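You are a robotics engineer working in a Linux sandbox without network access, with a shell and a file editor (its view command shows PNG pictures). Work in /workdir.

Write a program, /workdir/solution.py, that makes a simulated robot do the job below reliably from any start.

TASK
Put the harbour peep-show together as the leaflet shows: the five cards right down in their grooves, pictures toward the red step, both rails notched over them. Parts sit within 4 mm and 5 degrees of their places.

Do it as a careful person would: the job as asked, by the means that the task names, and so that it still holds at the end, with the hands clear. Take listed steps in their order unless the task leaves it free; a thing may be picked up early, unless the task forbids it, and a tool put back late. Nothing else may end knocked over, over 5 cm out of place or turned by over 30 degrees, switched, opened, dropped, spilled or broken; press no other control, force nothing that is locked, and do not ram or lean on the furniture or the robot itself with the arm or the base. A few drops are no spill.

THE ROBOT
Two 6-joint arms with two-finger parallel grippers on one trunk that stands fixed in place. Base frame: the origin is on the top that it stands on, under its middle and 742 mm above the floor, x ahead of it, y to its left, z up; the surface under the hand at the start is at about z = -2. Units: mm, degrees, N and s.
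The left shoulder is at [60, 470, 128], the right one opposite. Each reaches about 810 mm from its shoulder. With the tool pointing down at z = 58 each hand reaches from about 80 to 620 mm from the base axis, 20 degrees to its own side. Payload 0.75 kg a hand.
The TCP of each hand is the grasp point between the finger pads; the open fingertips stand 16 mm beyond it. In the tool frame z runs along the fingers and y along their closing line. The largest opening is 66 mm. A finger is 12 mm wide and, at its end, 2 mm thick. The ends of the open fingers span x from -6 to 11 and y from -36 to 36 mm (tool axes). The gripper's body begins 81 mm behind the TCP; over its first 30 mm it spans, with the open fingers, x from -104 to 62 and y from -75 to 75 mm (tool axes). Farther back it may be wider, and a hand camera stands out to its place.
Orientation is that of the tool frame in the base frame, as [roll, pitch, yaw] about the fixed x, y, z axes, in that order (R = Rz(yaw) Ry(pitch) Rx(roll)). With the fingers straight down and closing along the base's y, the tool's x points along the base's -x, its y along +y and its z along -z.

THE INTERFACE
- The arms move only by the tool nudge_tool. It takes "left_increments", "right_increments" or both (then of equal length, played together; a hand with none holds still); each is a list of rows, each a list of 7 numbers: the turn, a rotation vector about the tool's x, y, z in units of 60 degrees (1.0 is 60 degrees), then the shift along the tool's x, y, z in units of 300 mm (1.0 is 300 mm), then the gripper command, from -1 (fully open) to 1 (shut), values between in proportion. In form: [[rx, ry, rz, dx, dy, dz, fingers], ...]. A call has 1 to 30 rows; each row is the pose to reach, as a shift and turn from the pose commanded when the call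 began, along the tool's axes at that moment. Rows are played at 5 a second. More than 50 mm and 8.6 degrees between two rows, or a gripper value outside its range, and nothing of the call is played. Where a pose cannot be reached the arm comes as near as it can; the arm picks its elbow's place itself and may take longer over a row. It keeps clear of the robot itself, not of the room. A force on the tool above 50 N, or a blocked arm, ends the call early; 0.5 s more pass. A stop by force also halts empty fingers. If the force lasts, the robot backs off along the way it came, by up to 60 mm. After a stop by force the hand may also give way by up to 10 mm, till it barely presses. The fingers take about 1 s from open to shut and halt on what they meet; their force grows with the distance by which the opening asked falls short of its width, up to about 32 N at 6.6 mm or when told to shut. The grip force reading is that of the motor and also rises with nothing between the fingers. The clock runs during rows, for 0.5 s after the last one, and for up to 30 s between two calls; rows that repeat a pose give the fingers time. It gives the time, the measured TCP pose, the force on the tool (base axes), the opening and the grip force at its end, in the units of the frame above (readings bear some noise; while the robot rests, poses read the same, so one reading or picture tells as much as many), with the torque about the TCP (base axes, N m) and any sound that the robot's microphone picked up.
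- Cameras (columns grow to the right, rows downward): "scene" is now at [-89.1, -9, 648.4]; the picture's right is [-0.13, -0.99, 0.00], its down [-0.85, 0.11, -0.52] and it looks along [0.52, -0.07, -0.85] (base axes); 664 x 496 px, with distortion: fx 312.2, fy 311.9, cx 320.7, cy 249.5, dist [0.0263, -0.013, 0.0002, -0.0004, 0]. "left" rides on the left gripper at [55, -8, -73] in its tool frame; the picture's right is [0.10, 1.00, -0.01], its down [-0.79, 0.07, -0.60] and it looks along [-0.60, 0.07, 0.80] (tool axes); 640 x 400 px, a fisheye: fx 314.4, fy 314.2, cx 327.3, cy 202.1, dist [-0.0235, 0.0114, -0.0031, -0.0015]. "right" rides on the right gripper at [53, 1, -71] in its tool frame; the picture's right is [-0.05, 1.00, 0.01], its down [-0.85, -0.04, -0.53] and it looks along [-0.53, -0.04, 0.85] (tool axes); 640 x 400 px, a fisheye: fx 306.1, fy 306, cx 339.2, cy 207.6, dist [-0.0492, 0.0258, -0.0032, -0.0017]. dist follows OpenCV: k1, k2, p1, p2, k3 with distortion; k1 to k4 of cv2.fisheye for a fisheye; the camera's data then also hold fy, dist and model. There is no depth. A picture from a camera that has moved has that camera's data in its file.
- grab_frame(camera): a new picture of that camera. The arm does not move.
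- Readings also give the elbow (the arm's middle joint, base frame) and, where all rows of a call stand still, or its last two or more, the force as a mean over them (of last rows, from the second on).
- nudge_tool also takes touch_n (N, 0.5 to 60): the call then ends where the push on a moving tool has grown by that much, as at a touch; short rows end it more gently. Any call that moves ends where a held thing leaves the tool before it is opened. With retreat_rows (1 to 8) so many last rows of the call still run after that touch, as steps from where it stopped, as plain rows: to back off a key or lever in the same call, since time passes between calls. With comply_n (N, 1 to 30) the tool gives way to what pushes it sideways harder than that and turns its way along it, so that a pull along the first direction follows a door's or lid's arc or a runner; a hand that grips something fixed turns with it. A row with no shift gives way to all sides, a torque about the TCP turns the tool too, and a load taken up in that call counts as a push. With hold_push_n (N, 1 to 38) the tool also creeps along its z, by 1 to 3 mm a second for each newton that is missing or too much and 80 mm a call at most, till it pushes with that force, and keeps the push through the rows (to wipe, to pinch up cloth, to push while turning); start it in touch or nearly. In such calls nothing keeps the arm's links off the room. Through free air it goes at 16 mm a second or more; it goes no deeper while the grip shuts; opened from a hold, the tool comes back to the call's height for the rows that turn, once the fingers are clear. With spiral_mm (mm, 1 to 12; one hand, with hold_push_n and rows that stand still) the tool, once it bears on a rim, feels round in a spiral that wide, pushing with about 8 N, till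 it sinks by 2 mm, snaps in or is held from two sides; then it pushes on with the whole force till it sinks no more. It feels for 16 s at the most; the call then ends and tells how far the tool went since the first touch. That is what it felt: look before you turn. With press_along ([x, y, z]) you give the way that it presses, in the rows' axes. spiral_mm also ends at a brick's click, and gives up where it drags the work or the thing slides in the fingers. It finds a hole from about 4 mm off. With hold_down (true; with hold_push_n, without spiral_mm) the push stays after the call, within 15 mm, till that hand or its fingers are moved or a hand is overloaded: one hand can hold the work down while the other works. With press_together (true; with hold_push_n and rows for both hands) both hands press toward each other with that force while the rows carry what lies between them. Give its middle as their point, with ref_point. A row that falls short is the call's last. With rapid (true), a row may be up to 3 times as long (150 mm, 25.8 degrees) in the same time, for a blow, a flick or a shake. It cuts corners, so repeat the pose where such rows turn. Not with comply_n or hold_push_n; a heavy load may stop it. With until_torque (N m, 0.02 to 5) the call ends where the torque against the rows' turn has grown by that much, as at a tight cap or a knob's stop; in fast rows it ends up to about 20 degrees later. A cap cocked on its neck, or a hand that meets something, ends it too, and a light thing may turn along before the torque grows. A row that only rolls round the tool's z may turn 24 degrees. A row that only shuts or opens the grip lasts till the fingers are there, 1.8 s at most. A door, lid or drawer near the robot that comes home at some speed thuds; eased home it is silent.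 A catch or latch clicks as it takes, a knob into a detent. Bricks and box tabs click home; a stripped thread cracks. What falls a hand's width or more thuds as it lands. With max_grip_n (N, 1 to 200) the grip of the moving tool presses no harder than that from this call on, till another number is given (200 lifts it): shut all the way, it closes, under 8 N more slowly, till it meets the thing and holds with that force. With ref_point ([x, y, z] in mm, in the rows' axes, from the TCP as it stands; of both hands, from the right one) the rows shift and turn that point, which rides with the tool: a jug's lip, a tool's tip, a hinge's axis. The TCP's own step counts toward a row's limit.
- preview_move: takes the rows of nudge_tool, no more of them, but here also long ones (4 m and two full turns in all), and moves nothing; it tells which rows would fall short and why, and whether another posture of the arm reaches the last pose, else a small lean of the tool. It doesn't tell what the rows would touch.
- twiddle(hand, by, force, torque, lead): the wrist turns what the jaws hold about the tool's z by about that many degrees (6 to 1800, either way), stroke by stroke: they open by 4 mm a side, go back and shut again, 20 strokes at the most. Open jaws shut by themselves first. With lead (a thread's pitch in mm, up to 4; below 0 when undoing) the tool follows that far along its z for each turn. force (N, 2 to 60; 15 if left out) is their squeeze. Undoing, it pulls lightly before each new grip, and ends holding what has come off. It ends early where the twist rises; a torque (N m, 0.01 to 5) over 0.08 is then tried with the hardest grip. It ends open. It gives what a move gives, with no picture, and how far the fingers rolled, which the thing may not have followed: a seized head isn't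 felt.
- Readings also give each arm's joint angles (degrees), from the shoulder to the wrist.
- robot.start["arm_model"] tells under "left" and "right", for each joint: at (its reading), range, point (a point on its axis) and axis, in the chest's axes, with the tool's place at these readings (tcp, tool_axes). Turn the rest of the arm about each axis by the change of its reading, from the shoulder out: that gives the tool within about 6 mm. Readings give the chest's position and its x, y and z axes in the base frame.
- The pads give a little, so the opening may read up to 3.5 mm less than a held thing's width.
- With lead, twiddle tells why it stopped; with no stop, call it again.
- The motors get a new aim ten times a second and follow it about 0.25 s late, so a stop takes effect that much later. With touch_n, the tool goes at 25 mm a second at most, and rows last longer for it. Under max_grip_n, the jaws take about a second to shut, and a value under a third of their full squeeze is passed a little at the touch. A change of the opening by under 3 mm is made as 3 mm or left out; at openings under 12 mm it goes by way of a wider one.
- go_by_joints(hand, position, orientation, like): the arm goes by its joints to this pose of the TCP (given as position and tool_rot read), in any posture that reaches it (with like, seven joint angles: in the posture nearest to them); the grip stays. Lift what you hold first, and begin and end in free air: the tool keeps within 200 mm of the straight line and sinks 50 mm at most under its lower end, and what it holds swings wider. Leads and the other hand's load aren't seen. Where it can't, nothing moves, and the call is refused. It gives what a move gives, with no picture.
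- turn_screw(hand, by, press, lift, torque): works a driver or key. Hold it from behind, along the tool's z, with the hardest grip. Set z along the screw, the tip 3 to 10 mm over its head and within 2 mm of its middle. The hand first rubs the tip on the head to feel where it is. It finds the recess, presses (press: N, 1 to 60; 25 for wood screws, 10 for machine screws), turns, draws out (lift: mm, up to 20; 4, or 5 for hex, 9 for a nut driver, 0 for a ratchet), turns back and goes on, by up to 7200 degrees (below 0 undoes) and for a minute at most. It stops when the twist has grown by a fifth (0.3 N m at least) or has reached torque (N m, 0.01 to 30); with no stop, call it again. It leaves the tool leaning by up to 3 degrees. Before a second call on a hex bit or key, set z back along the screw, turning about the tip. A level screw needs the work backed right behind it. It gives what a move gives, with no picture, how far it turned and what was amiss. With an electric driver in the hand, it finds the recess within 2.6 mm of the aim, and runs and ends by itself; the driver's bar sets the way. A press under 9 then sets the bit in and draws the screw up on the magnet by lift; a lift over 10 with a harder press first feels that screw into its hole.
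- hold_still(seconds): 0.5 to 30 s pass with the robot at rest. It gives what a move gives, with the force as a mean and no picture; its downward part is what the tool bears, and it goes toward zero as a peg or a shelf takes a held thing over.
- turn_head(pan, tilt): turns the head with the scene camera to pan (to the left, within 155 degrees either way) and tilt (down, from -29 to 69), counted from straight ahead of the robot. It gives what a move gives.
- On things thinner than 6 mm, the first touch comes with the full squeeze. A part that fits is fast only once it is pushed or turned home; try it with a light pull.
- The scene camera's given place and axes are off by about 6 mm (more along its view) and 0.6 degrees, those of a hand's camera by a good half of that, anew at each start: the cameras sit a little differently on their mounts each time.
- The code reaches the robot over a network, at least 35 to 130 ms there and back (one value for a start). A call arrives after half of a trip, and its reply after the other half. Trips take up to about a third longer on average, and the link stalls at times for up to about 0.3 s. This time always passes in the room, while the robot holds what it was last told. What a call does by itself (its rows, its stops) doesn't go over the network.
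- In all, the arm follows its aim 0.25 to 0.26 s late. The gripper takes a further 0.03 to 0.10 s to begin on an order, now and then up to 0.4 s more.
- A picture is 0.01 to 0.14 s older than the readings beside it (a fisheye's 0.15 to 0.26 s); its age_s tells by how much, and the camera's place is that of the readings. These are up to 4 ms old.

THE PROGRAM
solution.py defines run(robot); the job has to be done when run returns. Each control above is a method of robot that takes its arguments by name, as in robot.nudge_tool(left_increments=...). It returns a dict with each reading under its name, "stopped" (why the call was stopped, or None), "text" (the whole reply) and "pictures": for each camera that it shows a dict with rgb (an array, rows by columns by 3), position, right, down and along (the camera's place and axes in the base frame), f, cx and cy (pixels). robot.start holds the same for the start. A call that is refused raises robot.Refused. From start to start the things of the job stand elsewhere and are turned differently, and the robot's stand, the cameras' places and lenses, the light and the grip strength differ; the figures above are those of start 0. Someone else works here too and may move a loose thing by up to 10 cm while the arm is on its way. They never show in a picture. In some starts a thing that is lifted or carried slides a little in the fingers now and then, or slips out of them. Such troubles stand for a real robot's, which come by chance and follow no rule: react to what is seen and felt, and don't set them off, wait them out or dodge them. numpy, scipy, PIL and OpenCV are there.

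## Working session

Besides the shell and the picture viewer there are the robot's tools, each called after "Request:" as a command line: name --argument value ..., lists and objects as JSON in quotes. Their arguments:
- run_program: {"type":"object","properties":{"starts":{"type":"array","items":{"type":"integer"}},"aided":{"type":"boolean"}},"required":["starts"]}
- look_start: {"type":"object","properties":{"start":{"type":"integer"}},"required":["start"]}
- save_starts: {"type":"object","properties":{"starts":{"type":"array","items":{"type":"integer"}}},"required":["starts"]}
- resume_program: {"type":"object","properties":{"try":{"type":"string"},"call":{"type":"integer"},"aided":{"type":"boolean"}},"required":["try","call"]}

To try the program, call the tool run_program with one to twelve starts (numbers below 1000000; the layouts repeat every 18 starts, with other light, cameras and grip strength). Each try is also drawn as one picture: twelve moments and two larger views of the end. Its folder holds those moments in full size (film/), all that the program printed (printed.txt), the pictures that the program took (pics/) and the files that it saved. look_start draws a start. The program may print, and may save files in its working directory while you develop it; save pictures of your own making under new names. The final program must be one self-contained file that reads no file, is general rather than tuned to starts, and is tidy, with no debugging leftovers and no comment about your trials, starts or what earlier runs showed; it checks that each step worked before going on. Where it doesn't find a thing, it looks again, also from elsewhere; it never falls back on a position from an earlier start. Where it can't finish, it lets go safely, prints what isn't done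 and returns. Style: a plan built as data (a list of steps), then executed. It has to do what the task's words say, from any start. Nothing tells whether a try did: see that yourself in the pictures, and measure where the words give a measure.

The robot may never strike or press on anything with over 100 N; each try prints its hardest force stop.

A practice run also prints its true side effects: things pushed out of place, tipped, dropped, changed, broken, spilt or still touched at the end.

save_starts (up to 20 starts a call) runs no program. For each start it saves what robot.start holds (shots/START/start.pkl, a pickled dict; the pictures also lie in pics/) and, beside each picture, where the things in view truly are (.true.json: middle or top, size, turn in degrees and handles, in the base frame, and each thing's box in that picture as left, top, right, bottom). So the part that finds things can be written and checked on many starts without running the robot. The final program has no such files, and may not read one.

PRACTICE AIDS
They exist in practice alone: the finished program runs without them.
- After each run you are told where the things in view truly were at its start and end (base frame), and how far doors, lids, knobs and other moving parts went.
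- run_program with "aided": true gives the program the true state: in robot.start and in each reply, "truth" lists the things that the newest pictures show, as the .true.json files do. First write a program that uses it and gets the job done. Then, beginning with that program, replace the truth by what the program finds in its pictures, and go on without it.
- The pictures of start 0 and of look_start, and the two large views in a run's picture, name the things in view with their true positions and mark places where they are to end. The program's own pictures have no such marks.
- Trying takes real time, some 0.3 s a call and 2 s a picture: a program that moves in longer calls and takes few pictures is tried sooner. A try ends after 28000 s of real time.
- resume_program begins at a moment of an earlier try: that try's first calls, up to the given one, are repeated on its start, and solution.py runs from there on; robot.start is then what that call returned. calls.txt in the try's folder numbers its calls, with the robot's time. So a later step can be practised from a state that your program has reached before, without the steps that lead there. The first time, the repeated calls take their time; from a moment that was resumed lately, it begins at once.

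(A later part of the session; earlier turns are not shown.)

View /workdir/v/m0.png

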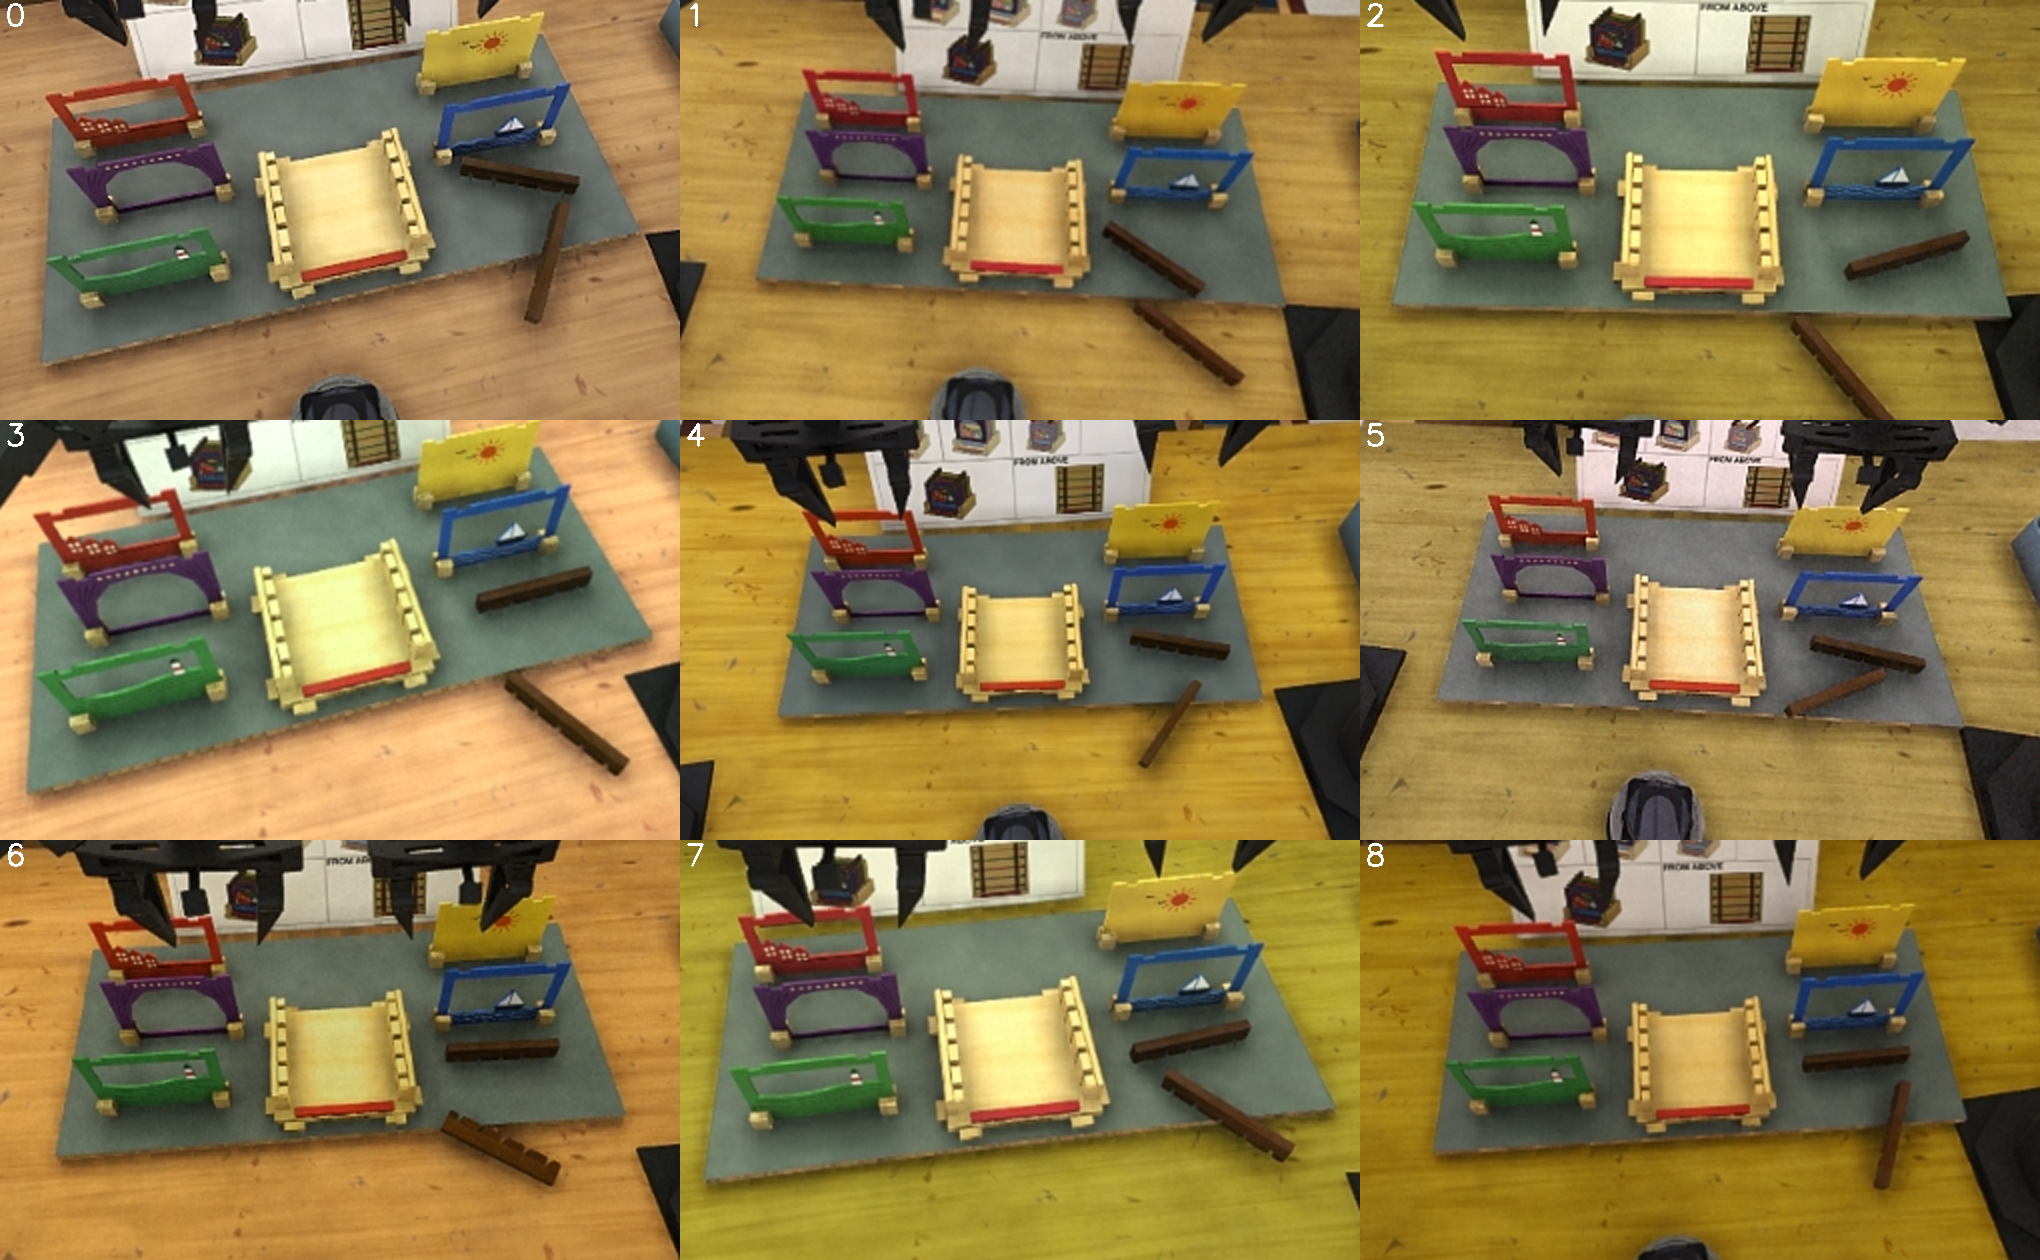

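View /workdir/v/m1.png

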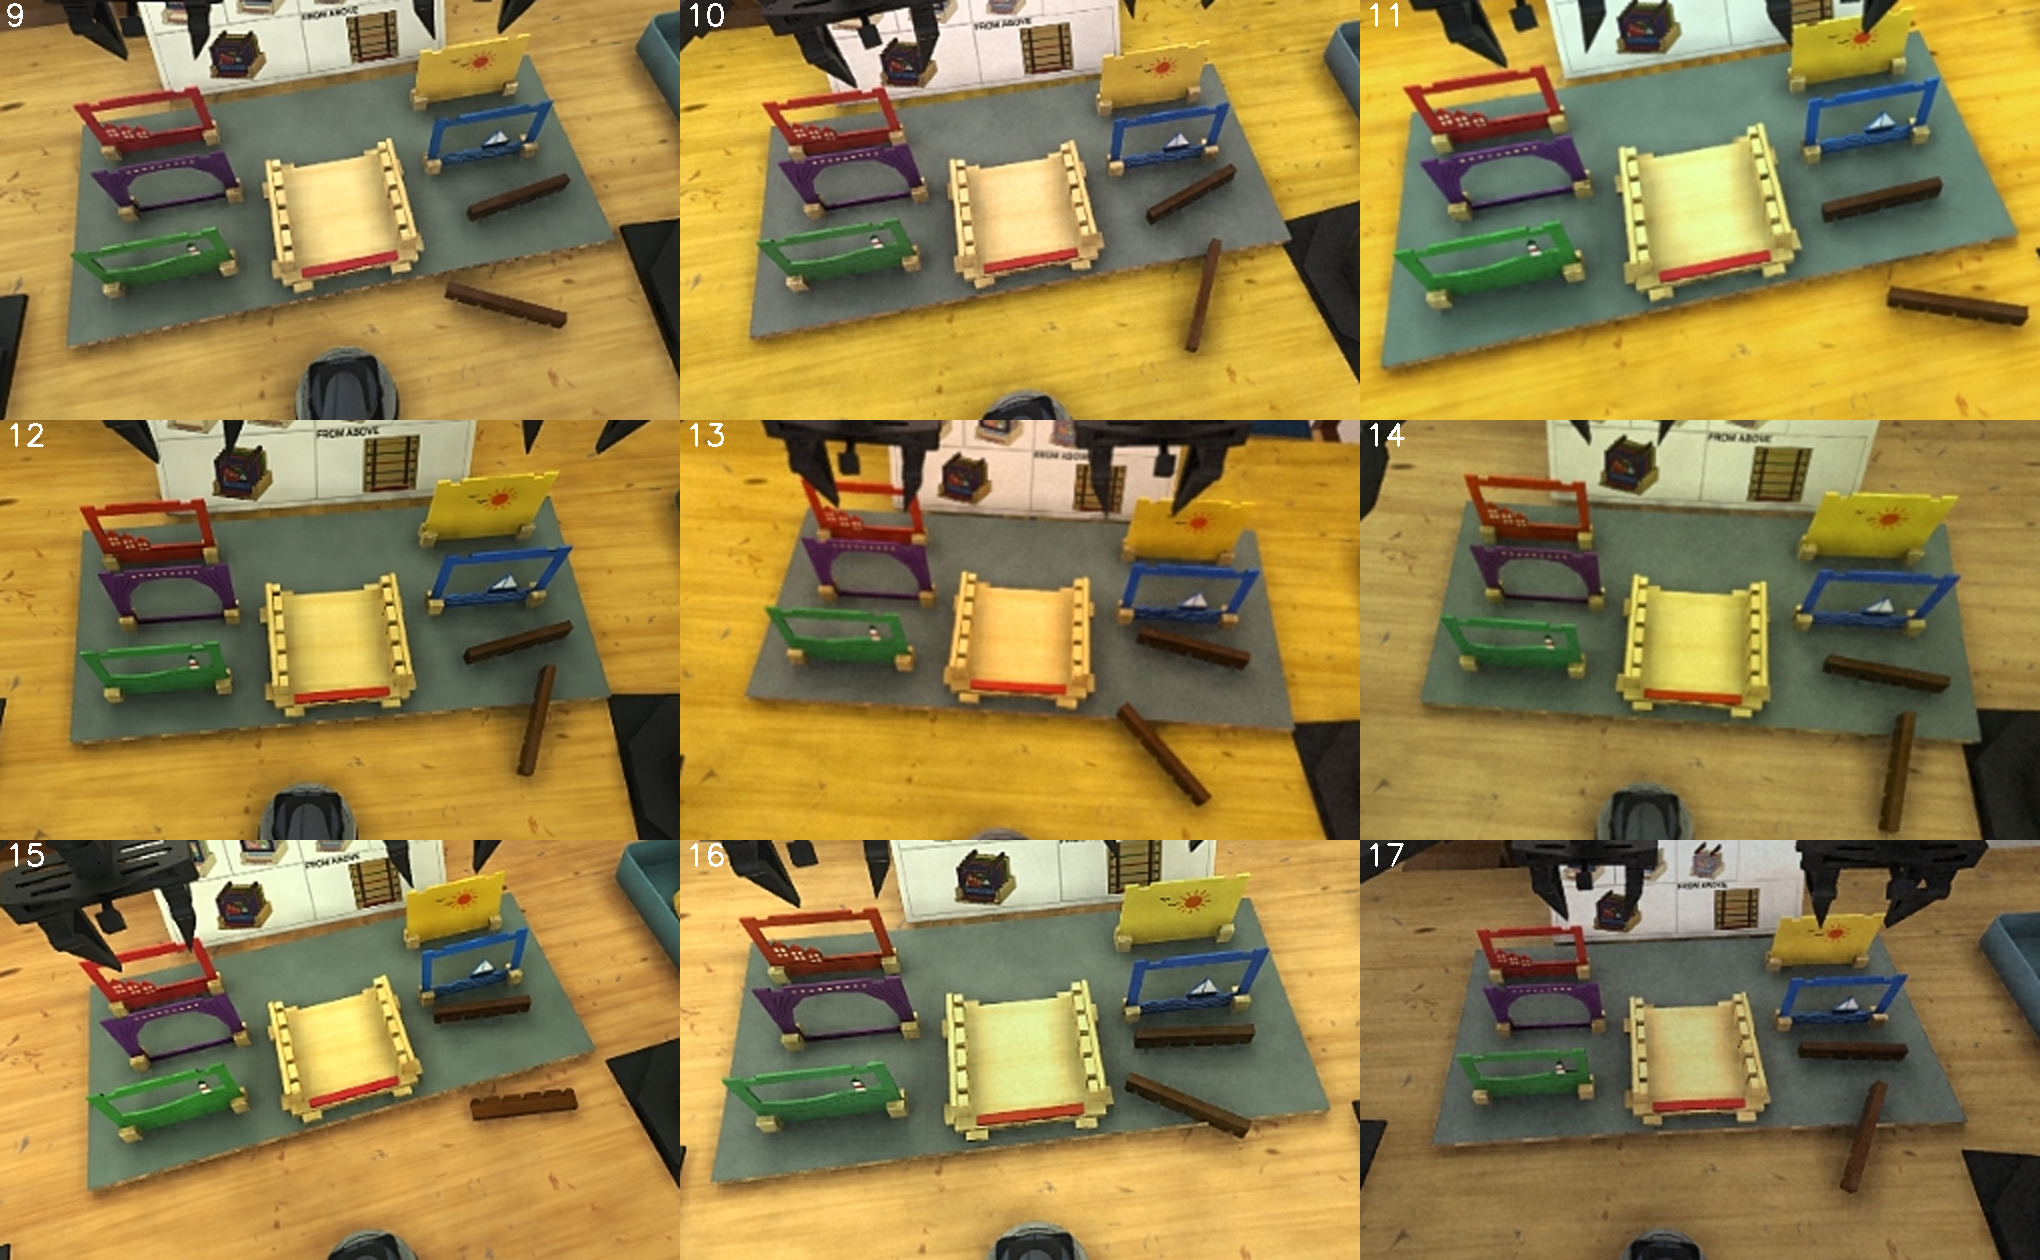

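```bash
cd /workdir; cat > base.py <<'E'
import numpy as np, cv2, pickle, time
from scipy.spatial.transform import Rotation as Rot

def rpy(a): return Rot.from_euler('xyz', a, degrees=True).as_matrix()
def Rz(a): return Rot.from_euler('z', a, degrees=True).as_matrix()
def Ry(a): return Rot.from_euler('y', a, degrees=True).as_matrix()
def Rx(a): return Rot.from_euler('x', a, degrees=True).as_matrix()
DOWN = np.diag([-1., 1., -1.])
np.set_printoptions(precision=2, suppress=True, linewidth=200)

class Bot:
    def __init__(s, robot):
        s.r = robot; s.last = robot.start; s.grip = {'left': -1, 'right': -1}
        s.log = []
    def pose(s, h):
        return np.array(s.last[h+'_position'], float), rpy(s.last[h+'_tool_rot'])
    def rows(s, h, dp, dR, n, g, hold):
        p, R = s.pose(h)
        t = R.T @ dp; rv = R.T @ Rot.from_matrix(dR).as_rotvec(degrees=True)
        return [list(rv*min(k, n)/n/60)+list(t*min(k, n)/n/300)+[g] for k in range(1, n+1+hold)]
    def go(s, h, p, R, g=None, step=40, hold=1, **kw):
        if g is not None: s.grip[h] = g
        p0, R0 = s.pose(h)
        dp = np.array(p)-p0; dR = R@R0.T
        n = int(max(1, np.ceil(np.linalg.norm(dp)/step), np.ceil(np.degrees(Rot.from_matrix(dR).magnitude())/8)))
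        s.last = s.r.nudge_tool(**{h+'_increments': s.rows(h, dp, dR, n, s.grip[h], hold)}, **kw)
        return s.last
    def rel(s, h, dp, dR=np.eye(3), n=1, g=None, hold=0, **kw):
        if g is not None: s.grip[h] = g
        s.last = s.r.nudge_tool(**{h+'_increments': s.rows(h, np.array(dp, float), dR, n, s.grip[h], hold)}, **kw)
        return s.last
    def snap(s, cam, tag=''):
        r = s.r.grab_frame(camera=cam)
        s.log.append(dict(tag=tag, cam=cam, pic=r['pictures'][cam], truth=r.get('truth'), read={k: v for k, v in s.last.items() if k not in ('pictures',)}))
        return r
    def save(s):
        pickle.dump(s.log, open('log.pkl', 'wb'))
E
cat > e1.py <<'E'
def run(robot):
    b = Bot(robot)
    t=time.time()
    r = b.go('left', [250, 300, 280], DOWN)
    print(time.time()-t, r['text'], r.keys(), r['pictures'].keys())
    print(r.get('truth'))
    r = b.go('right', [250, -330, 280], DOWN)
    t=time.time()
    r = b.snap('scene'); print(time.time()-t, r['text'], r.keys())
    # leaflet
    for y in (-90, 0, 90):
        for (x, z) in ((430, 190), (480, 280)):
            r = b.go('right', [x, y, z], Ry(-20)@DOWN); print(r['right_position'], r['right_tool_rot'], r['stopped'])
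            b.snap('right', 'leaflet')
    b.go('right', [300, -23, 200], DOWN)
    for p, R in [([270,-23,130], Ry(25)@DOWN), ([230,-23,110], DOWN), ([231,-23,150], Rz(90)@DOWN), ([231,-23,100], Rz(90)@DOWN), ([231,10,80], Rz(90)@DOWN), ([231,50,150], Rz(90)@DOWN)]:
        r = b.go('right', p, R); print(p, r['right_position'], r['right_tool_rot'], r['right_joint angles'], r['right_wrist_force'], r['stopped'])
        b.snap('right', 'stage')
    b.snap('scene')
    b.save()
E
cat base.py e1.py > solution.py
```

```text
(no output)
```

Request:
run_program --starts '[0]' --aided true

```text
start 0: the program ran to its end; ended at 24 s after 29 calls; force stops 0; side effects: none; picture: runs/003_start0/film.png
truly, at the start (base frame, mm): yellow sky card middle [402.0, -212.0, 65.0], turned -85.0 degrees; green hills card middle [175.0, 179.0, 56.0], turned -85.0 degrees; red houses card middle [363.0, 206.0, 59.0], turned -85.0 degrees; blue boat card middle [297.0, -212.0, 61.0], turned -85.0 degrees; purple curtain card middle [270.0, 171.0, 65.0], turned -85.0 degrees; notched rail middle [248.0, -230.0, 24.0], turned -19.0 degrees; notched rail middle [142.0, -235.0, 22.0], turned -117.0 degrees; grooved stage middle [231.0, -23.0, 34.0], turned -85.0 degrees; peep-show board middle [289.0, -18.0, 16.0], turned -85.0 degrees; peep-show leaflet middle [558.0, 6.0, 131.0], turned -87.0 degrees; sap green pigment jar middle [735.0, 184.0, 190.0], turned 107.0 degrees; round brush middle [753.0, -101.0, 246.0], turned 48.0 degrees; round brush middle [758.0, -48.0, 238.0], turned 48.0 degrees
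truly, at the end (base frame, mm): yellow sky card middle [402.0, -212.0, 65.0], turned -85.0 degrees; green hills card middle [175.0, 179.0, 56.0], turned -85.0 degrees; red houses card middle [363.0, 206.0, 59.0], turned -85.0 degrees; blue boat card middle [297.0, -212.0, 61.0], turned -85.0 degrees; purple curtain card middle [270.0, 171.0, 65.0], turned -85.0 degrees; notched rail middle [248.0, -230.0, 24.0], turned -19.0 degrees; notched rail middle [142.0, -235.0, 22.0], turned -117.0 degrees; grooved stage middle [231.0, -23.0, 34.0], turned -85.0 degrees; peep-show board middle [289.0, -18.0, 16.0], turned -85.0 degrees; peep-show leaflet middle [558.0, 6.0, 131.0], turned -87.0 degrees
.0, 59.0], 'size': [142.0, 3.0, 106.0], 'yaw': -85.0, 'tilt': 0, 'foot_top_z': [0.0, 118.0]}, {'name': 'blue boat card', 'centre': [297.0, -212.0, 61.0], 'size': [142.0, 3.0, 106.0], 'yaw': -85.0, 'tilt': 0, 'foot_top_z': [4.0, 118.0]}, {'name': 'purple curtain card', 'centre': [270.0, 171.0, 65.0], 'size': [142.0, 3.0, 106.0], 'yaw': -85.0, 'tilt': 2, 'foot_top_z': [11.0, 118.0]}, {'name': 'notched rail', 'centre': [248.0, -230.0, 24.0], 'size': [11.0, 133.0, 26.0], 'yaw': -19.0, 'tilt': 0, 'foot_top_z': [11.0, 37.0]}, {'name': 'notched rail', 'centre': [142.0, -235.0, 22.0], 'size': [11.0, 133.0, 26.0], 'yaw': -117.0, 'tilt': 11, 'foot_top_z': [-2.0, 46.0]}, {'name': 'grooved stage', 'centre': [231.0, -23.0, 34.0], 'size': [161.0, 152.0, 45.0], 'yaw': -85.0, 'tilt': 0, 'foot_top_z': [11.0, 56.0]}, {'name': 'peep-show board', 'centre': [289.0, -18.0, 16.0], 'size': [646.0, 304.0, 36.0], 'yaw': -85.0, 'tilt': 0, 'foot_top_z': [-2.0, 34.0]}, {'name': 'peep-show leaflet', 'centre': [558.0, 6.0, 131.0], 'size': [420.0, 193.0, 265.0], 'yaw': -87.0, 'tilt': 0, 'foot_top_z': [-2.0, 263.0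]}, {'name': 'round brush', 'centre': [753.0, -101.0, 246.0], 'size': [8.0, 9.0, 205.0], 'yaw': 48.0, 'tilt': 10, 'foot_top_z': [144.0, 348.0]}, {'name': 'round brush', 'centre': [758.0, -48.0, 238.0], 'size': [8.0, 9.0, 190.0], 'yaw': 48.0, 'tilt': 10, 'foot_top_z': [144.0, 333.0]}]
0.647057056427002 taken dict_keys(['stopped', 'text', 'taken', 'truth', 'pictures'])
[427.3, -95.0, 192.3] [-180.0, 19.9, 179.8] None
[469.6, -87.3, 265.1] [179.8, 20.3, -179.9] None
[449.0, -38.8, 221.0] [179.9, 20.1, -180.0] None
[449.0, -38.7, 221.1] [179.9, 20.1, -180.0] None
[448.3, -37.7, 220.1] [179.8, 20.1, -180.0] None
[447.5, -37.1, 219.8] [179.9, 20.0, -180.0] None
[270, -23, 130] [267.5, -23.3, 149.3] [177.7, -23.6, -179.1] [56.8, 36.3, 0.0, 54.1, 21.1, 100.7, 58.3] [-0.4, 1.2, 1.8] None
[230, -23, 110] [229.7, -26.1, 94.3] [-177.8, -1.8, -179.9] [68.7, 27.9, 0.0, 75.9, 0.9, 78.9, 68.3] [2.6, 6.4, 0.8] None
[231, -23, 150] [227.9, -23.7, 145.6] [-179.6, -0.3, -90.3] [69.6, 24.6, 0.0, 71.2, -0.5, 84.4, -20.1] [0.4, 0.8, -3.0] None
[231, -23, 100] [231.5, -20.5, 118.5] [-179.2, 2.1, -90.0] [69.1, 24.6, 0.0, 76.5, 0.0, 76.7, -20.9] [0.4, 1.8, 2.3] None
[231, 10, 80] [232.2, 7.6, 77.8] [179.9, -0.3, -89.6] [70.2, 33.8, 0.0, 69.0, -0.1, 77.5, -20.2] [-2.7, -7.3, -0.4] None
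[231, 50, 150] [231.5, 49.7, 151.4] [179.9, 0.0, -90.1] [71.7, 44.1, 0.0, 36.4, 0.0, 99.6, -18.3] [-4.1, -9.5, -2.8] None
```

```bash
cd /workdir; ls runs/003_start0 runs/003_start0/*/; cut -c1-400 runs/003_start0/printed.txt | head -40; cat runs/003_start0/calls.txt | cut -c1-300| head -20
cat > show.py <<'E'
import pickle,sys,cv2,numpy as np
def mont(ims,cols,out,fx=1):
    h=max(i.shape[0] for i in ims); w=max(i.shape[1] for i in ims)
    ims=[cv2.copyMakeBorder(i,0,h-i.shape[0],0,w-i.shape[1],0) for i in ims]
    while len(ims)%cols: ims.append(np.zeros_like(ims[0]))
    m=np.vstack([np.hstack(ims[r:r+cols]) for r in range(0,len(ims),cols)])
    if fx!=1: m=cv2.resize(m,None,fx=fx,fy=fx,interpolation=cv2.INTER_CUBIC if fx>1 else cv2.INTER_AREA)
    cv2.imwrite(out,m)
if __name__=='__main__':
    L=pickle.load(open(sys.argv[1]+'/log.pkl','rb'))
    ims=[]
    for i in eval(sys.argv[2]):
        im=L[i]['pic']['rgb'][...,::-1].copy()
        if len(sys.argv)>5: im=im[::-1,::-1].copy()
        cv2.putText(im,f"{i} {L[i]['tag']}",(5,20),0,.6,(255,255,255),2); ims.append(im)
    mont(ims,int(sys.argv[3]),'v/a.png',float(sys.argv[4]))
E
python3 show.py runs/003_start0 "[1,2,3,4]" 2 1.5 r; cp v/a.png v/b.png;  python3 show.py runs/003_start0 "[7,8,9,10,11,12]" 2 1.5 r
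```

```text
runs/003_start0:
calls.txt
film
film.png
log.pkl
pics
printed.txt
solution.py

runs/003_start0/film/:
00_0s.png
01_4s.png
02_4s.png
03_9s.png
04_9s.png
05_15s.png
06_15s.png
07_21s.png
08_21s.png
09_24s.png
10_24s.png
11_24s.png

runs/003_start0/pics/:
000_left.json
000_left.png
000_right.json
000_right.png
000_scene.json
000_scene.png
003_scene.json
003_scene.png
005_right.json
005_right.png
007_right.json
007_right.png
009_right.json
009_right.png
012_right.json
012_right.png
014_right.json
014_right.png
016_right.json
016_right.png
020_right.json
020_right.png
022_right.json
022_right.png
024_right.json
024_right.png
027_right.json
027_right.png
029_right.json
029_right.png
031_right.json
031_right.png
032_scene.json
032_scene.png
0.9531307220458984 t: 1.8
left_position: [251.1, 297.6, 278.8]
left_tool_rot: [-179.7, 0.2, -179.9]
left_wrist_force: [3.1, -3.5, 3.3]
left_moment: [-0.09, -0.09, 0.05]
left_opening: 66.0
left_grip_force: 0.0
left_joint angles: [41.9, -18.7, 0.0, 99.6, 0.1, 98.7, 42.0]
left_elbow: [30.0, 497.1, 431.0]
right_position: [327.0, -135.7, 230.4]
right_tool_rot: [-179.4, -0.3, 180.0]
right_wrist_force: [-1.3, -1.6, -1.0]
right_moment: [0.05, -0.05, -0.02]
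right_opening: 66.0
right_grip_force: 0.0
right_joint angles: [51.4, 14.3, 0.0, 70.8, -0.1, 95.7, 51.3]
right_elbow: [142.0, -367.1, 404.0]
left joints allow a turn about the tool's z of: [210.0, -130.0]
chest position: [0.1, -0.1, 128.1]
chest axes: [[1.0, 0.0, 0.0], [0.0, 1.0, 0.0], [0.0, 0.0, 1.0]]
head pan, tilt: [-7.2, 58.4] dict_keys(['stopped', 'text', 't', 'left_position', 'left_tool_rot', 'left_wrist_force', 'left_moment', 'left_opening', 'left_grip_force', 'left_joint angles', 'left_elbow', 'right_position', 'right_tool_rot', 'right_wrist_force', 'right_moment', 'right_opening', 'right_grip_force', 'right_joint angles', 'right_elbow', "left joints allow a turn about the tool's z of", 
[{'name': 'yellow sky card', 'centre': [402.0, -212.0, 65.0], 'size': [142.0, 3.0, 106.0], 'yaw': -85.0, 'tilt': 0, 'foot_top_z': [11.0, 118.0]}, {'name': 'green hills card', 'centre': [175.0, 179.0, 56.0], 'size': [142.0, 3.0, 106.0], 'yaw': -85.0, 'tilt': 0, 'foot_top_z': [-6.0, 118.0]}, {'name': 'red houses card', 'centre': [363.0, 206.0, 59.0], 'size': [142.0, 3.0, 106.0], 'yaw': -85.0, 'tilt'
0.647057056427002 taken dict_keys(['stopped', 'text', 'taken', 'truth', 'pictures'])
[427.3, -95.0, 192.3] [-180.0, 19.9, 179.8] None
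[469.6, -87.3, 265.1] [179.8, 20.3, -179.9] None
[449.0, -38.8, 221.0] [179.9, 20.1, -180.0] None
[449.0, -38.7, 221.1] [179.9, 20.1, -180.0] None
[448.3, -37.7, 220.1] [179.8, 20.1, -180.0] None
[447.5, -37.1, 219.8] [179.9, 20.0, -180.0] None
[270, -23, 130] [267.5, -23.3, 149.3] [177.7, -23.6, -179.1] [56.8, 36.3, 0.0, 54.1, 21.1, 100.7, 58.3] [-0.4, 1.2, 1.8] None
[230, -23, 110] [229.7, -26.1, 94.3] [-177.8, -1.8, -179.9] [68.7, 27.9, 0.0, 75.9, 0.9, 78.9, 68.3] [2.6, 6.4, 0.8] None
[231, -23, 150] [227.9, -23.7, 145.6] [-179.6, -0.3, -90.3] [69.6, 24.6, 0.0, 71.2, -0.5, 84.4, -20.1] [0.4, 0.8, -3.0] None
[231, -23, 100] [231.5, -20.5, 118.5] [-179.2, 2.1, -90.0] [69.1, 24.6, 0.0, 76.5, 0.0, 76.7, -20.9] [0.4, 1.8, 2.3] None
[231, 10, 80] [232.2, 7.6, 77.8] [179.9, -0.3, -89.6] [70.2, 33.8, 0.0, 69.0, -0.1, 77.5, -20.2] [-2.7, -7.3, -0.4] None
[231, 50, 150] [231.5, 49.7, 151.4] [179.9, 0.0, -90.1] [71.7, 44.1, 0.0, 36.4, 0.0, 99.6, -18.3] [-4.1, -9.5, -2.8] None
1 1.8 s nudge_tool
2 3.8 s nudge_tool
3 3.9 s grab_frame
4 6.3 s nudge_tool
5 6.3 s grab_frame
6 7.6 s nudge_tool
7 7.7 s grab_frame
8 8.8 s nudge_tool
9 8.9 s grab_frame
10 9.7 s nudge_tool
11 9.8 s grab_frame
12 10.6 s nudge_tool
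13 10.7 s grab_frame
14 11.5 s nudge_tool
15 11.6 s grab_frame
16 13.3 s nudge_tool
17 14.9 s nudge_tool
18 15.0 s grab_frame
19 16.4 s nudge_tool
20 16.5 s grab_frame
```

View /workdir/v/b.png

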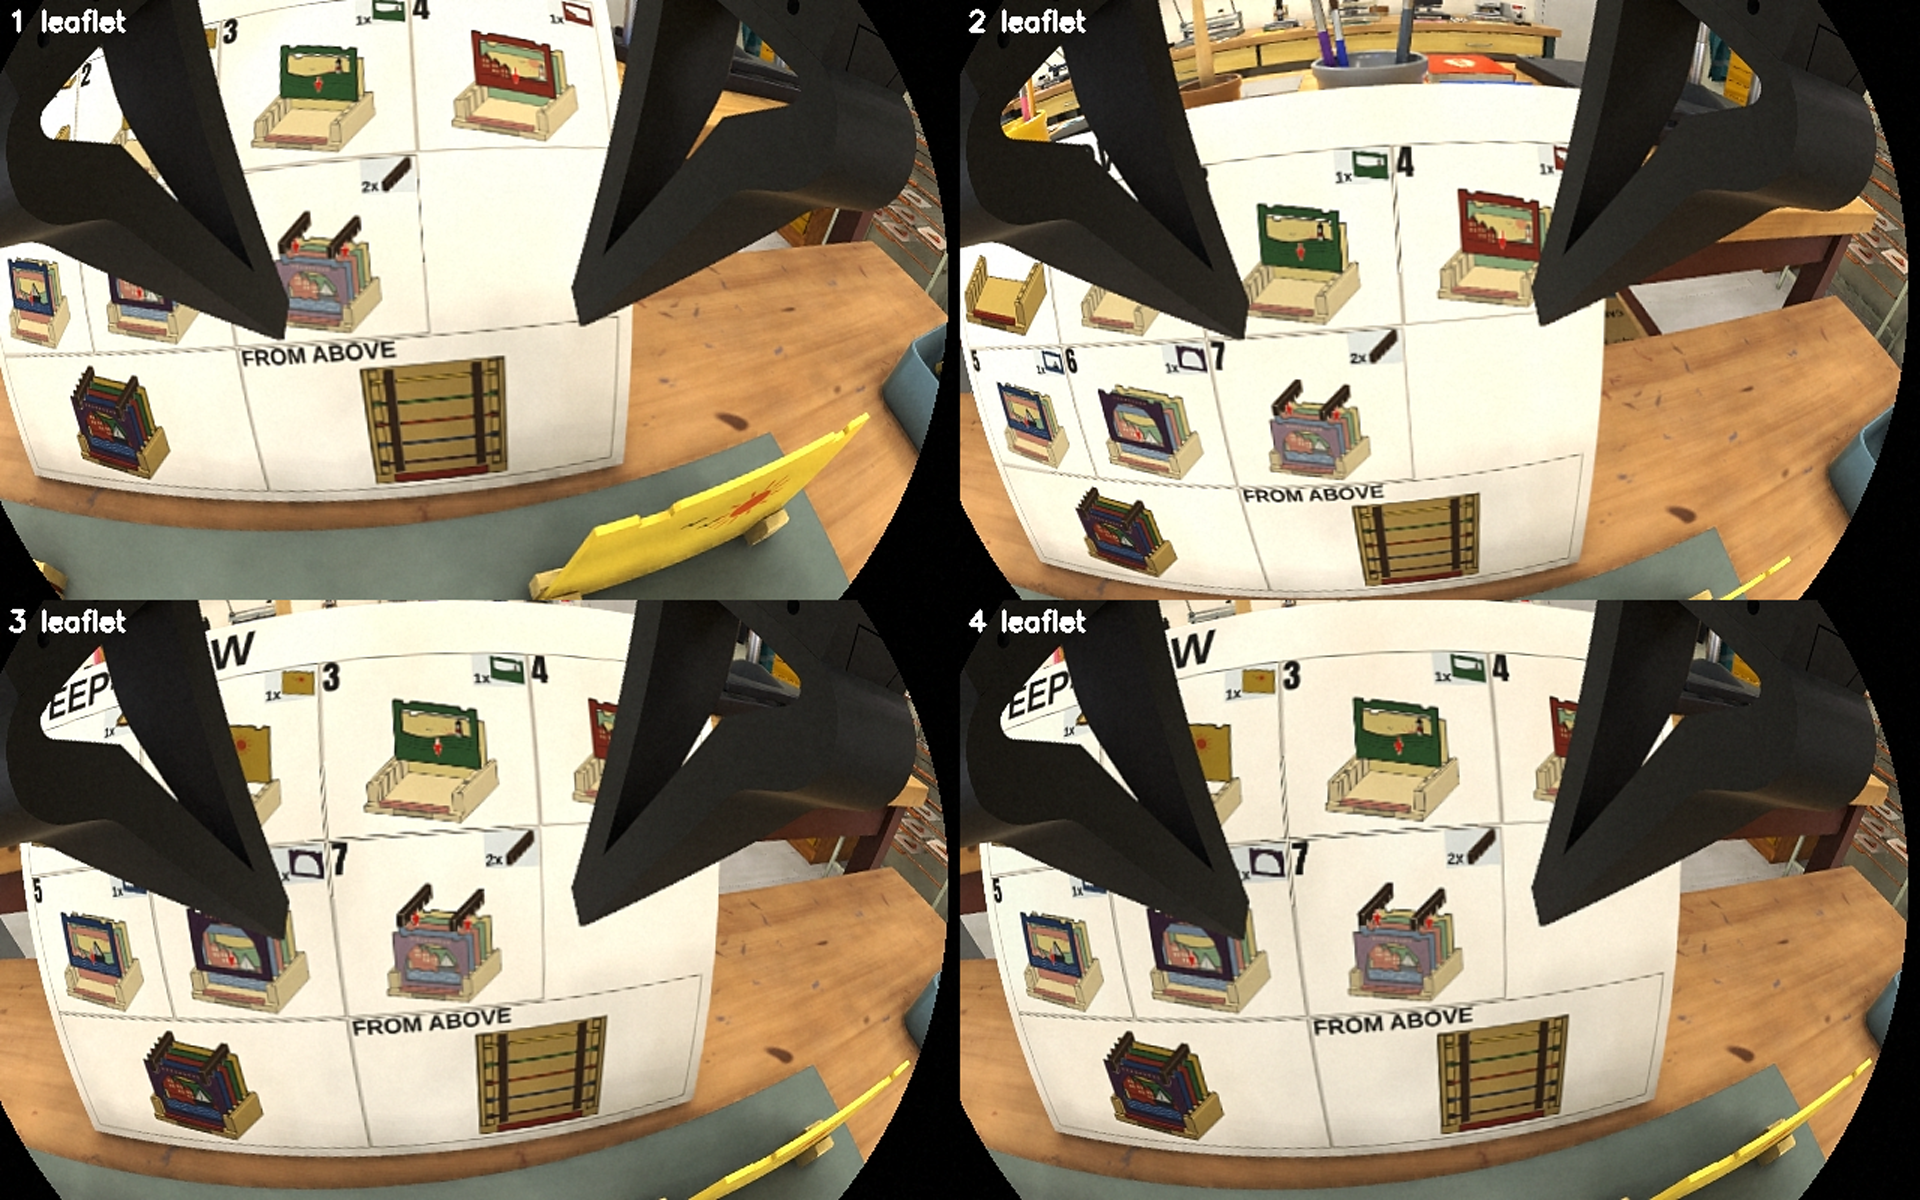

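View /workdir/v/a.png

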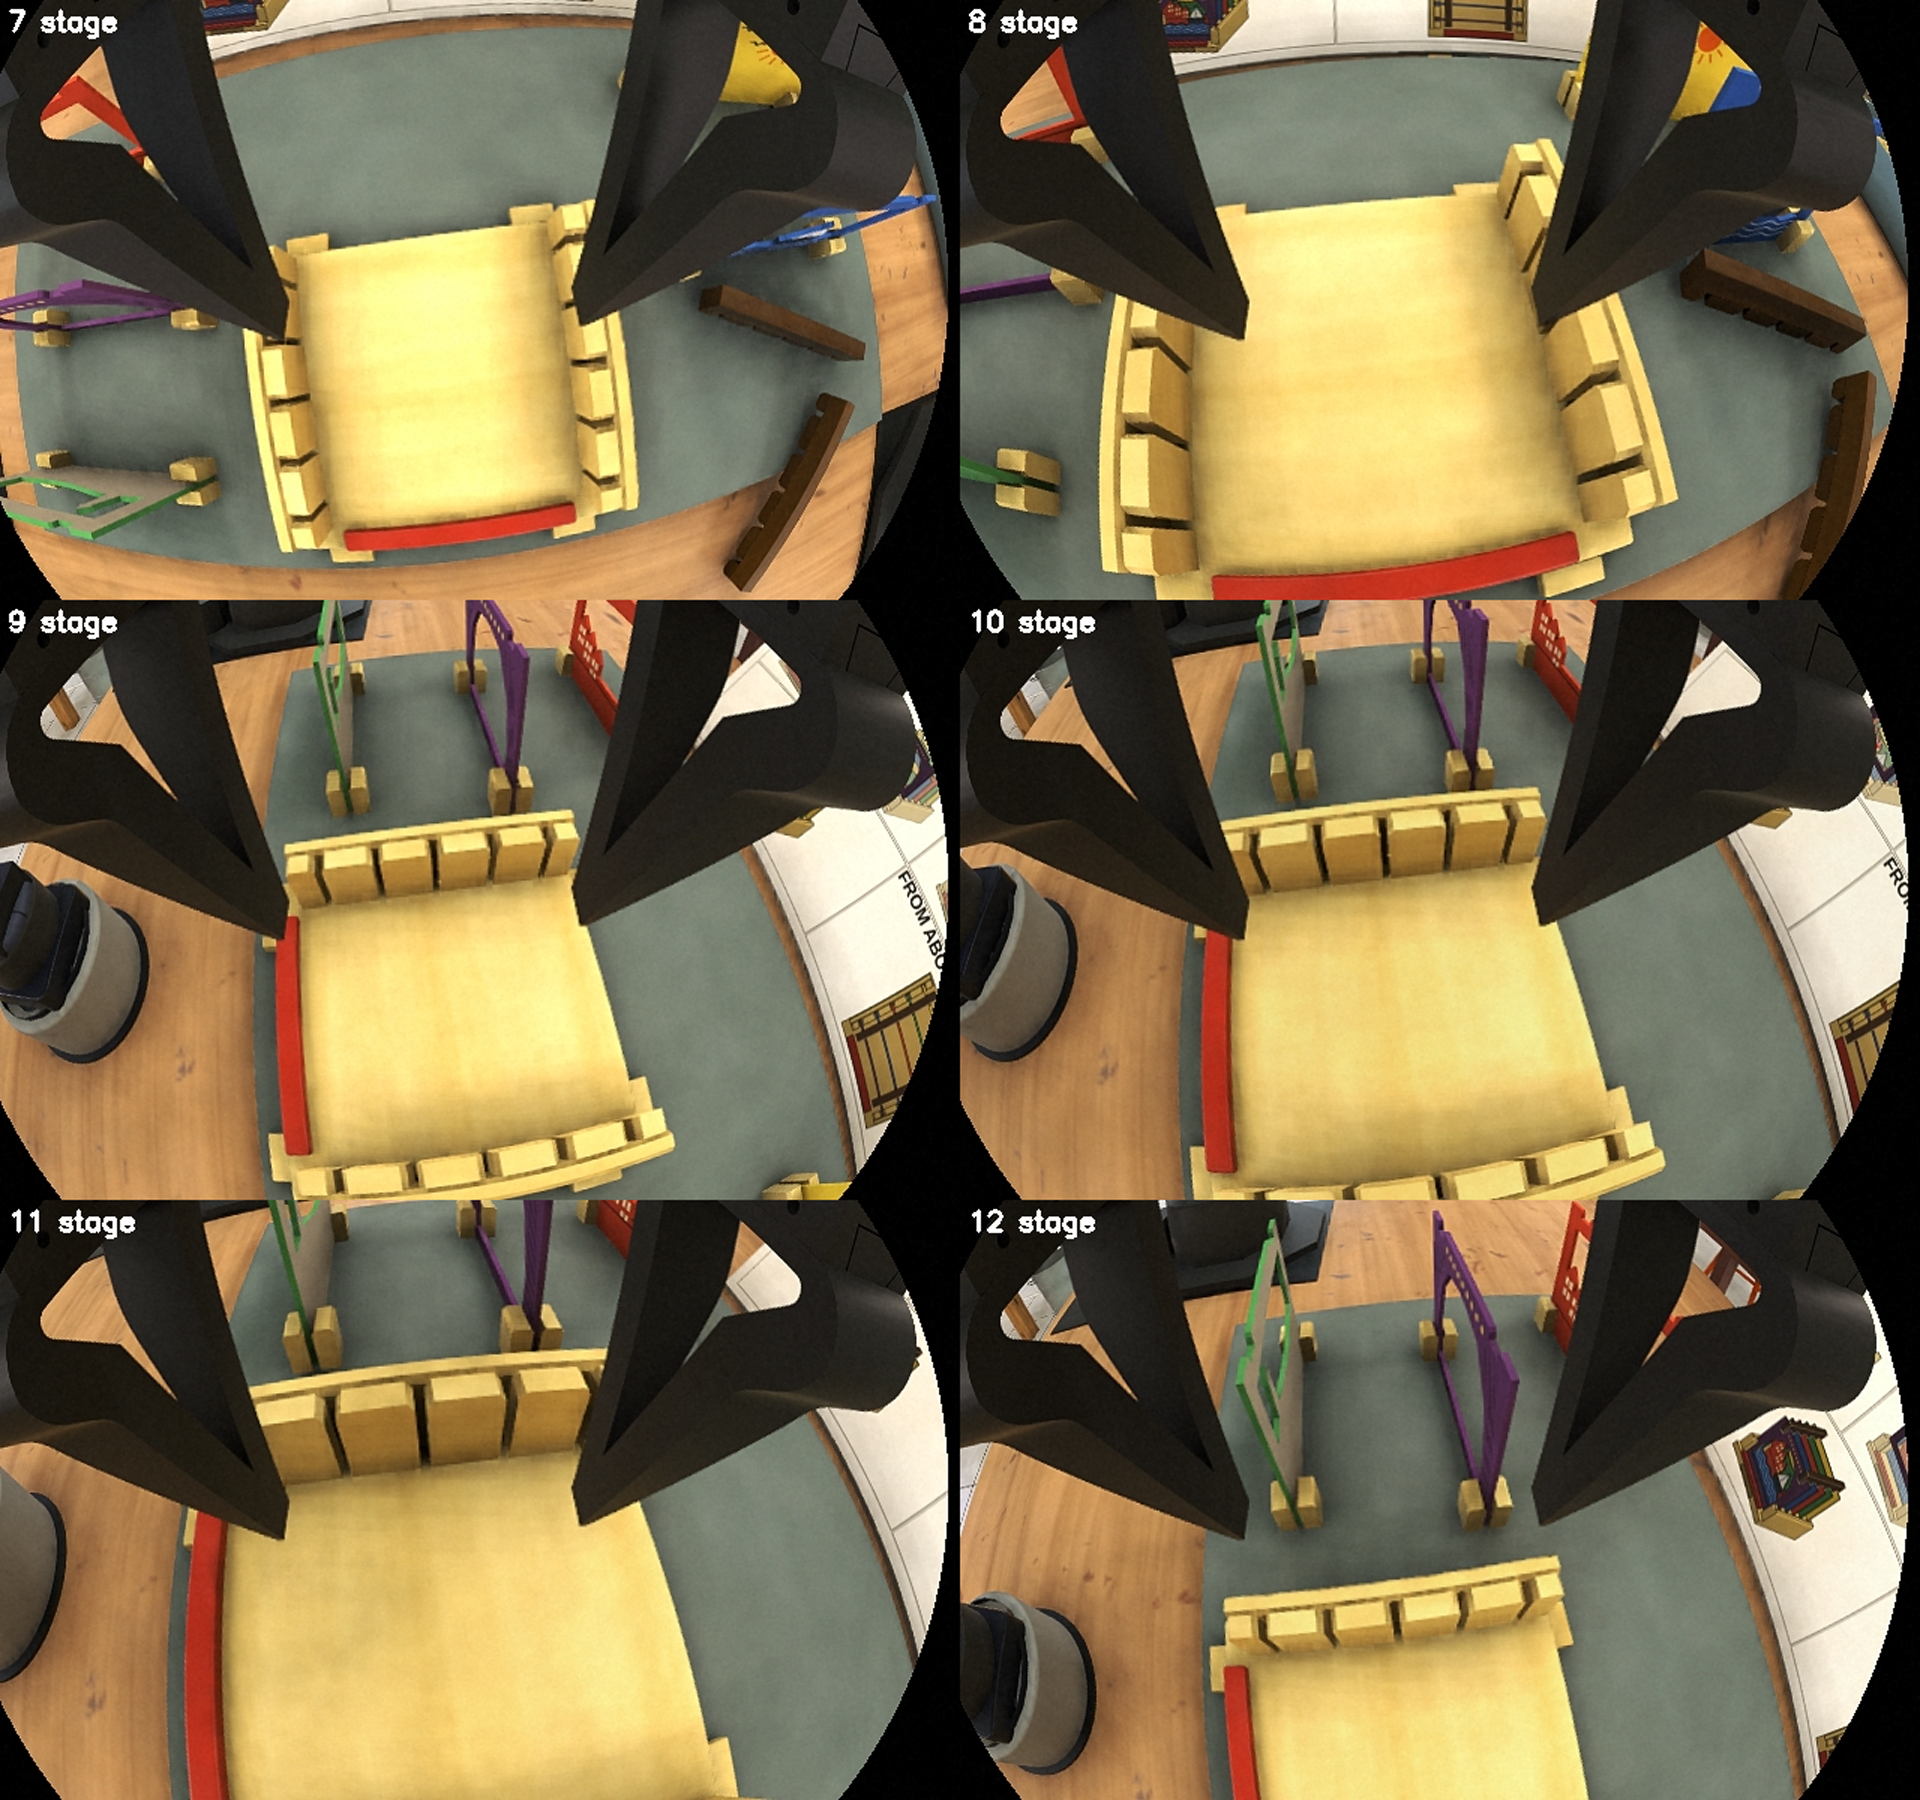

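```bash
cd /workdir; cat > geo.py <<'E'
import numpy as np, cv2
def proj_cam(c, X):
    x=X[...,0]/X[...,2]; y=X[...,1]/X[...,2]; d=c['dist']
    if c['model']=='fisheye':
        r=np.hypot(X[...,0],X[...,1])+1e-9; th=np.arctan2(r,X[...,2]); t2=th*th
        k=th*(1+t2*(d[0]+t2*(d[1]+t2*(d[2]+t2*d[3]))))/r; u=X[...,0]*k; v=X[...,1]*k
    else:
        r2=x*x+y*y; k=1+r2*(d[0]+r2*(d[1]+r2*d[4]))
        u=x*k+2*d[2]*x*y+d[3]*(r2+2*x*x); v=y*k+d[2]*(r2+2*y*y)+2*d[3]*x*y
    return np.stack([c['f']*u+c['cx'],c['fy']*v+c['cy']],-1)
def proj(c,P):
    R=np.array([c['right'],c['down'],c['along']])
    return proj_cam(c,(np.asarray(P,float)-c['position'])@R.T)
E
cat > lf.py <<'E'
import pickle,json,numpy as np,cv2
from geo import *; from show import mont
ims=[]
for s in range(18):
    d=pickle.load(open(f'shots/{s}/start.pkl','rb')); c=d['pictures']['scene']
    t=[x for x in json.load(open(f'shots/{s}/pics/000_scene.true.json'))['things'] if 'leaflet' in x['name']][0]
    a=np.radians(t['yaw']); ex=np.array([np.cos(a),np.sin(a),0]); ey=np.array([-np.sin(a),np.cos(a),0])
    up=(ey*140+np.array([0,0,265]))/300
    u,v=np.meshgrid(np.arange(-230,230,1.5),np.arange(170,-170,-1.5))
    P=np.array(t['centre'])-ey*25+u[...,None]*ex+v[...,None]*up
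    m=proj(c,P).astype(np.float32)
    ims.append(cv2.remap(c['rgb'][...,::-1].copy(),m[...,0],m[...,1],cv2.INTER_CUBIC))
mont(ims,6,'v/a.png')
E
python3 lf.py; python3 -c "
import cv2;print(cv2.imread('/workdir/runs/003_start0/film.png').shape,cv2.imread('/workdir/runs/003_start0/film/11_24s.png').shape)
import pickle
L=pickle.load(open('/workdir/runs/003_start0/log.pkl','rb'))
print(L[3]['read']['text'][-700:])"
```

```text
(1000, 1280, 3) (400, 640, 3)
t_joint angles: [41.9, -18.8, 0.0, 99.7, 0.1, 98.8, 42.0]
left_elbow: [30.0, 497.1, 431.0]
right_position: [449.0, -38.8, 221.0]
right_tool_rot: [179.9, 20.1, -180.0]
right_wrist_force: [-2.5, -3.1, 0.2]
right_moment: [0.08, -0.1, 0.05]
right_opening: 66.0
right_grip_force: 0.1
right_joint angles: [53.4, 49.6, 0.0, 14.3, -16.4, 103.1, 47.7]
right_elbow: [218.9, -256.1, 277.0]
right hand out of reach, approached as far as the arm can: row 3 (row 3: the arm is stretched; short by 21.0 mm and 0.0 degrees)
right joints allow a turn about the tool's z of: [120.0, -220.0]
chest position: [0.1, -0.1, 128.1]
chest axes: [[1.0, 0.0, 0.0], [0.0, 1.0, 0.0], [0.0, 0.0, 1.0]]
head pan, tilt: [-7.2, 58.4]
```

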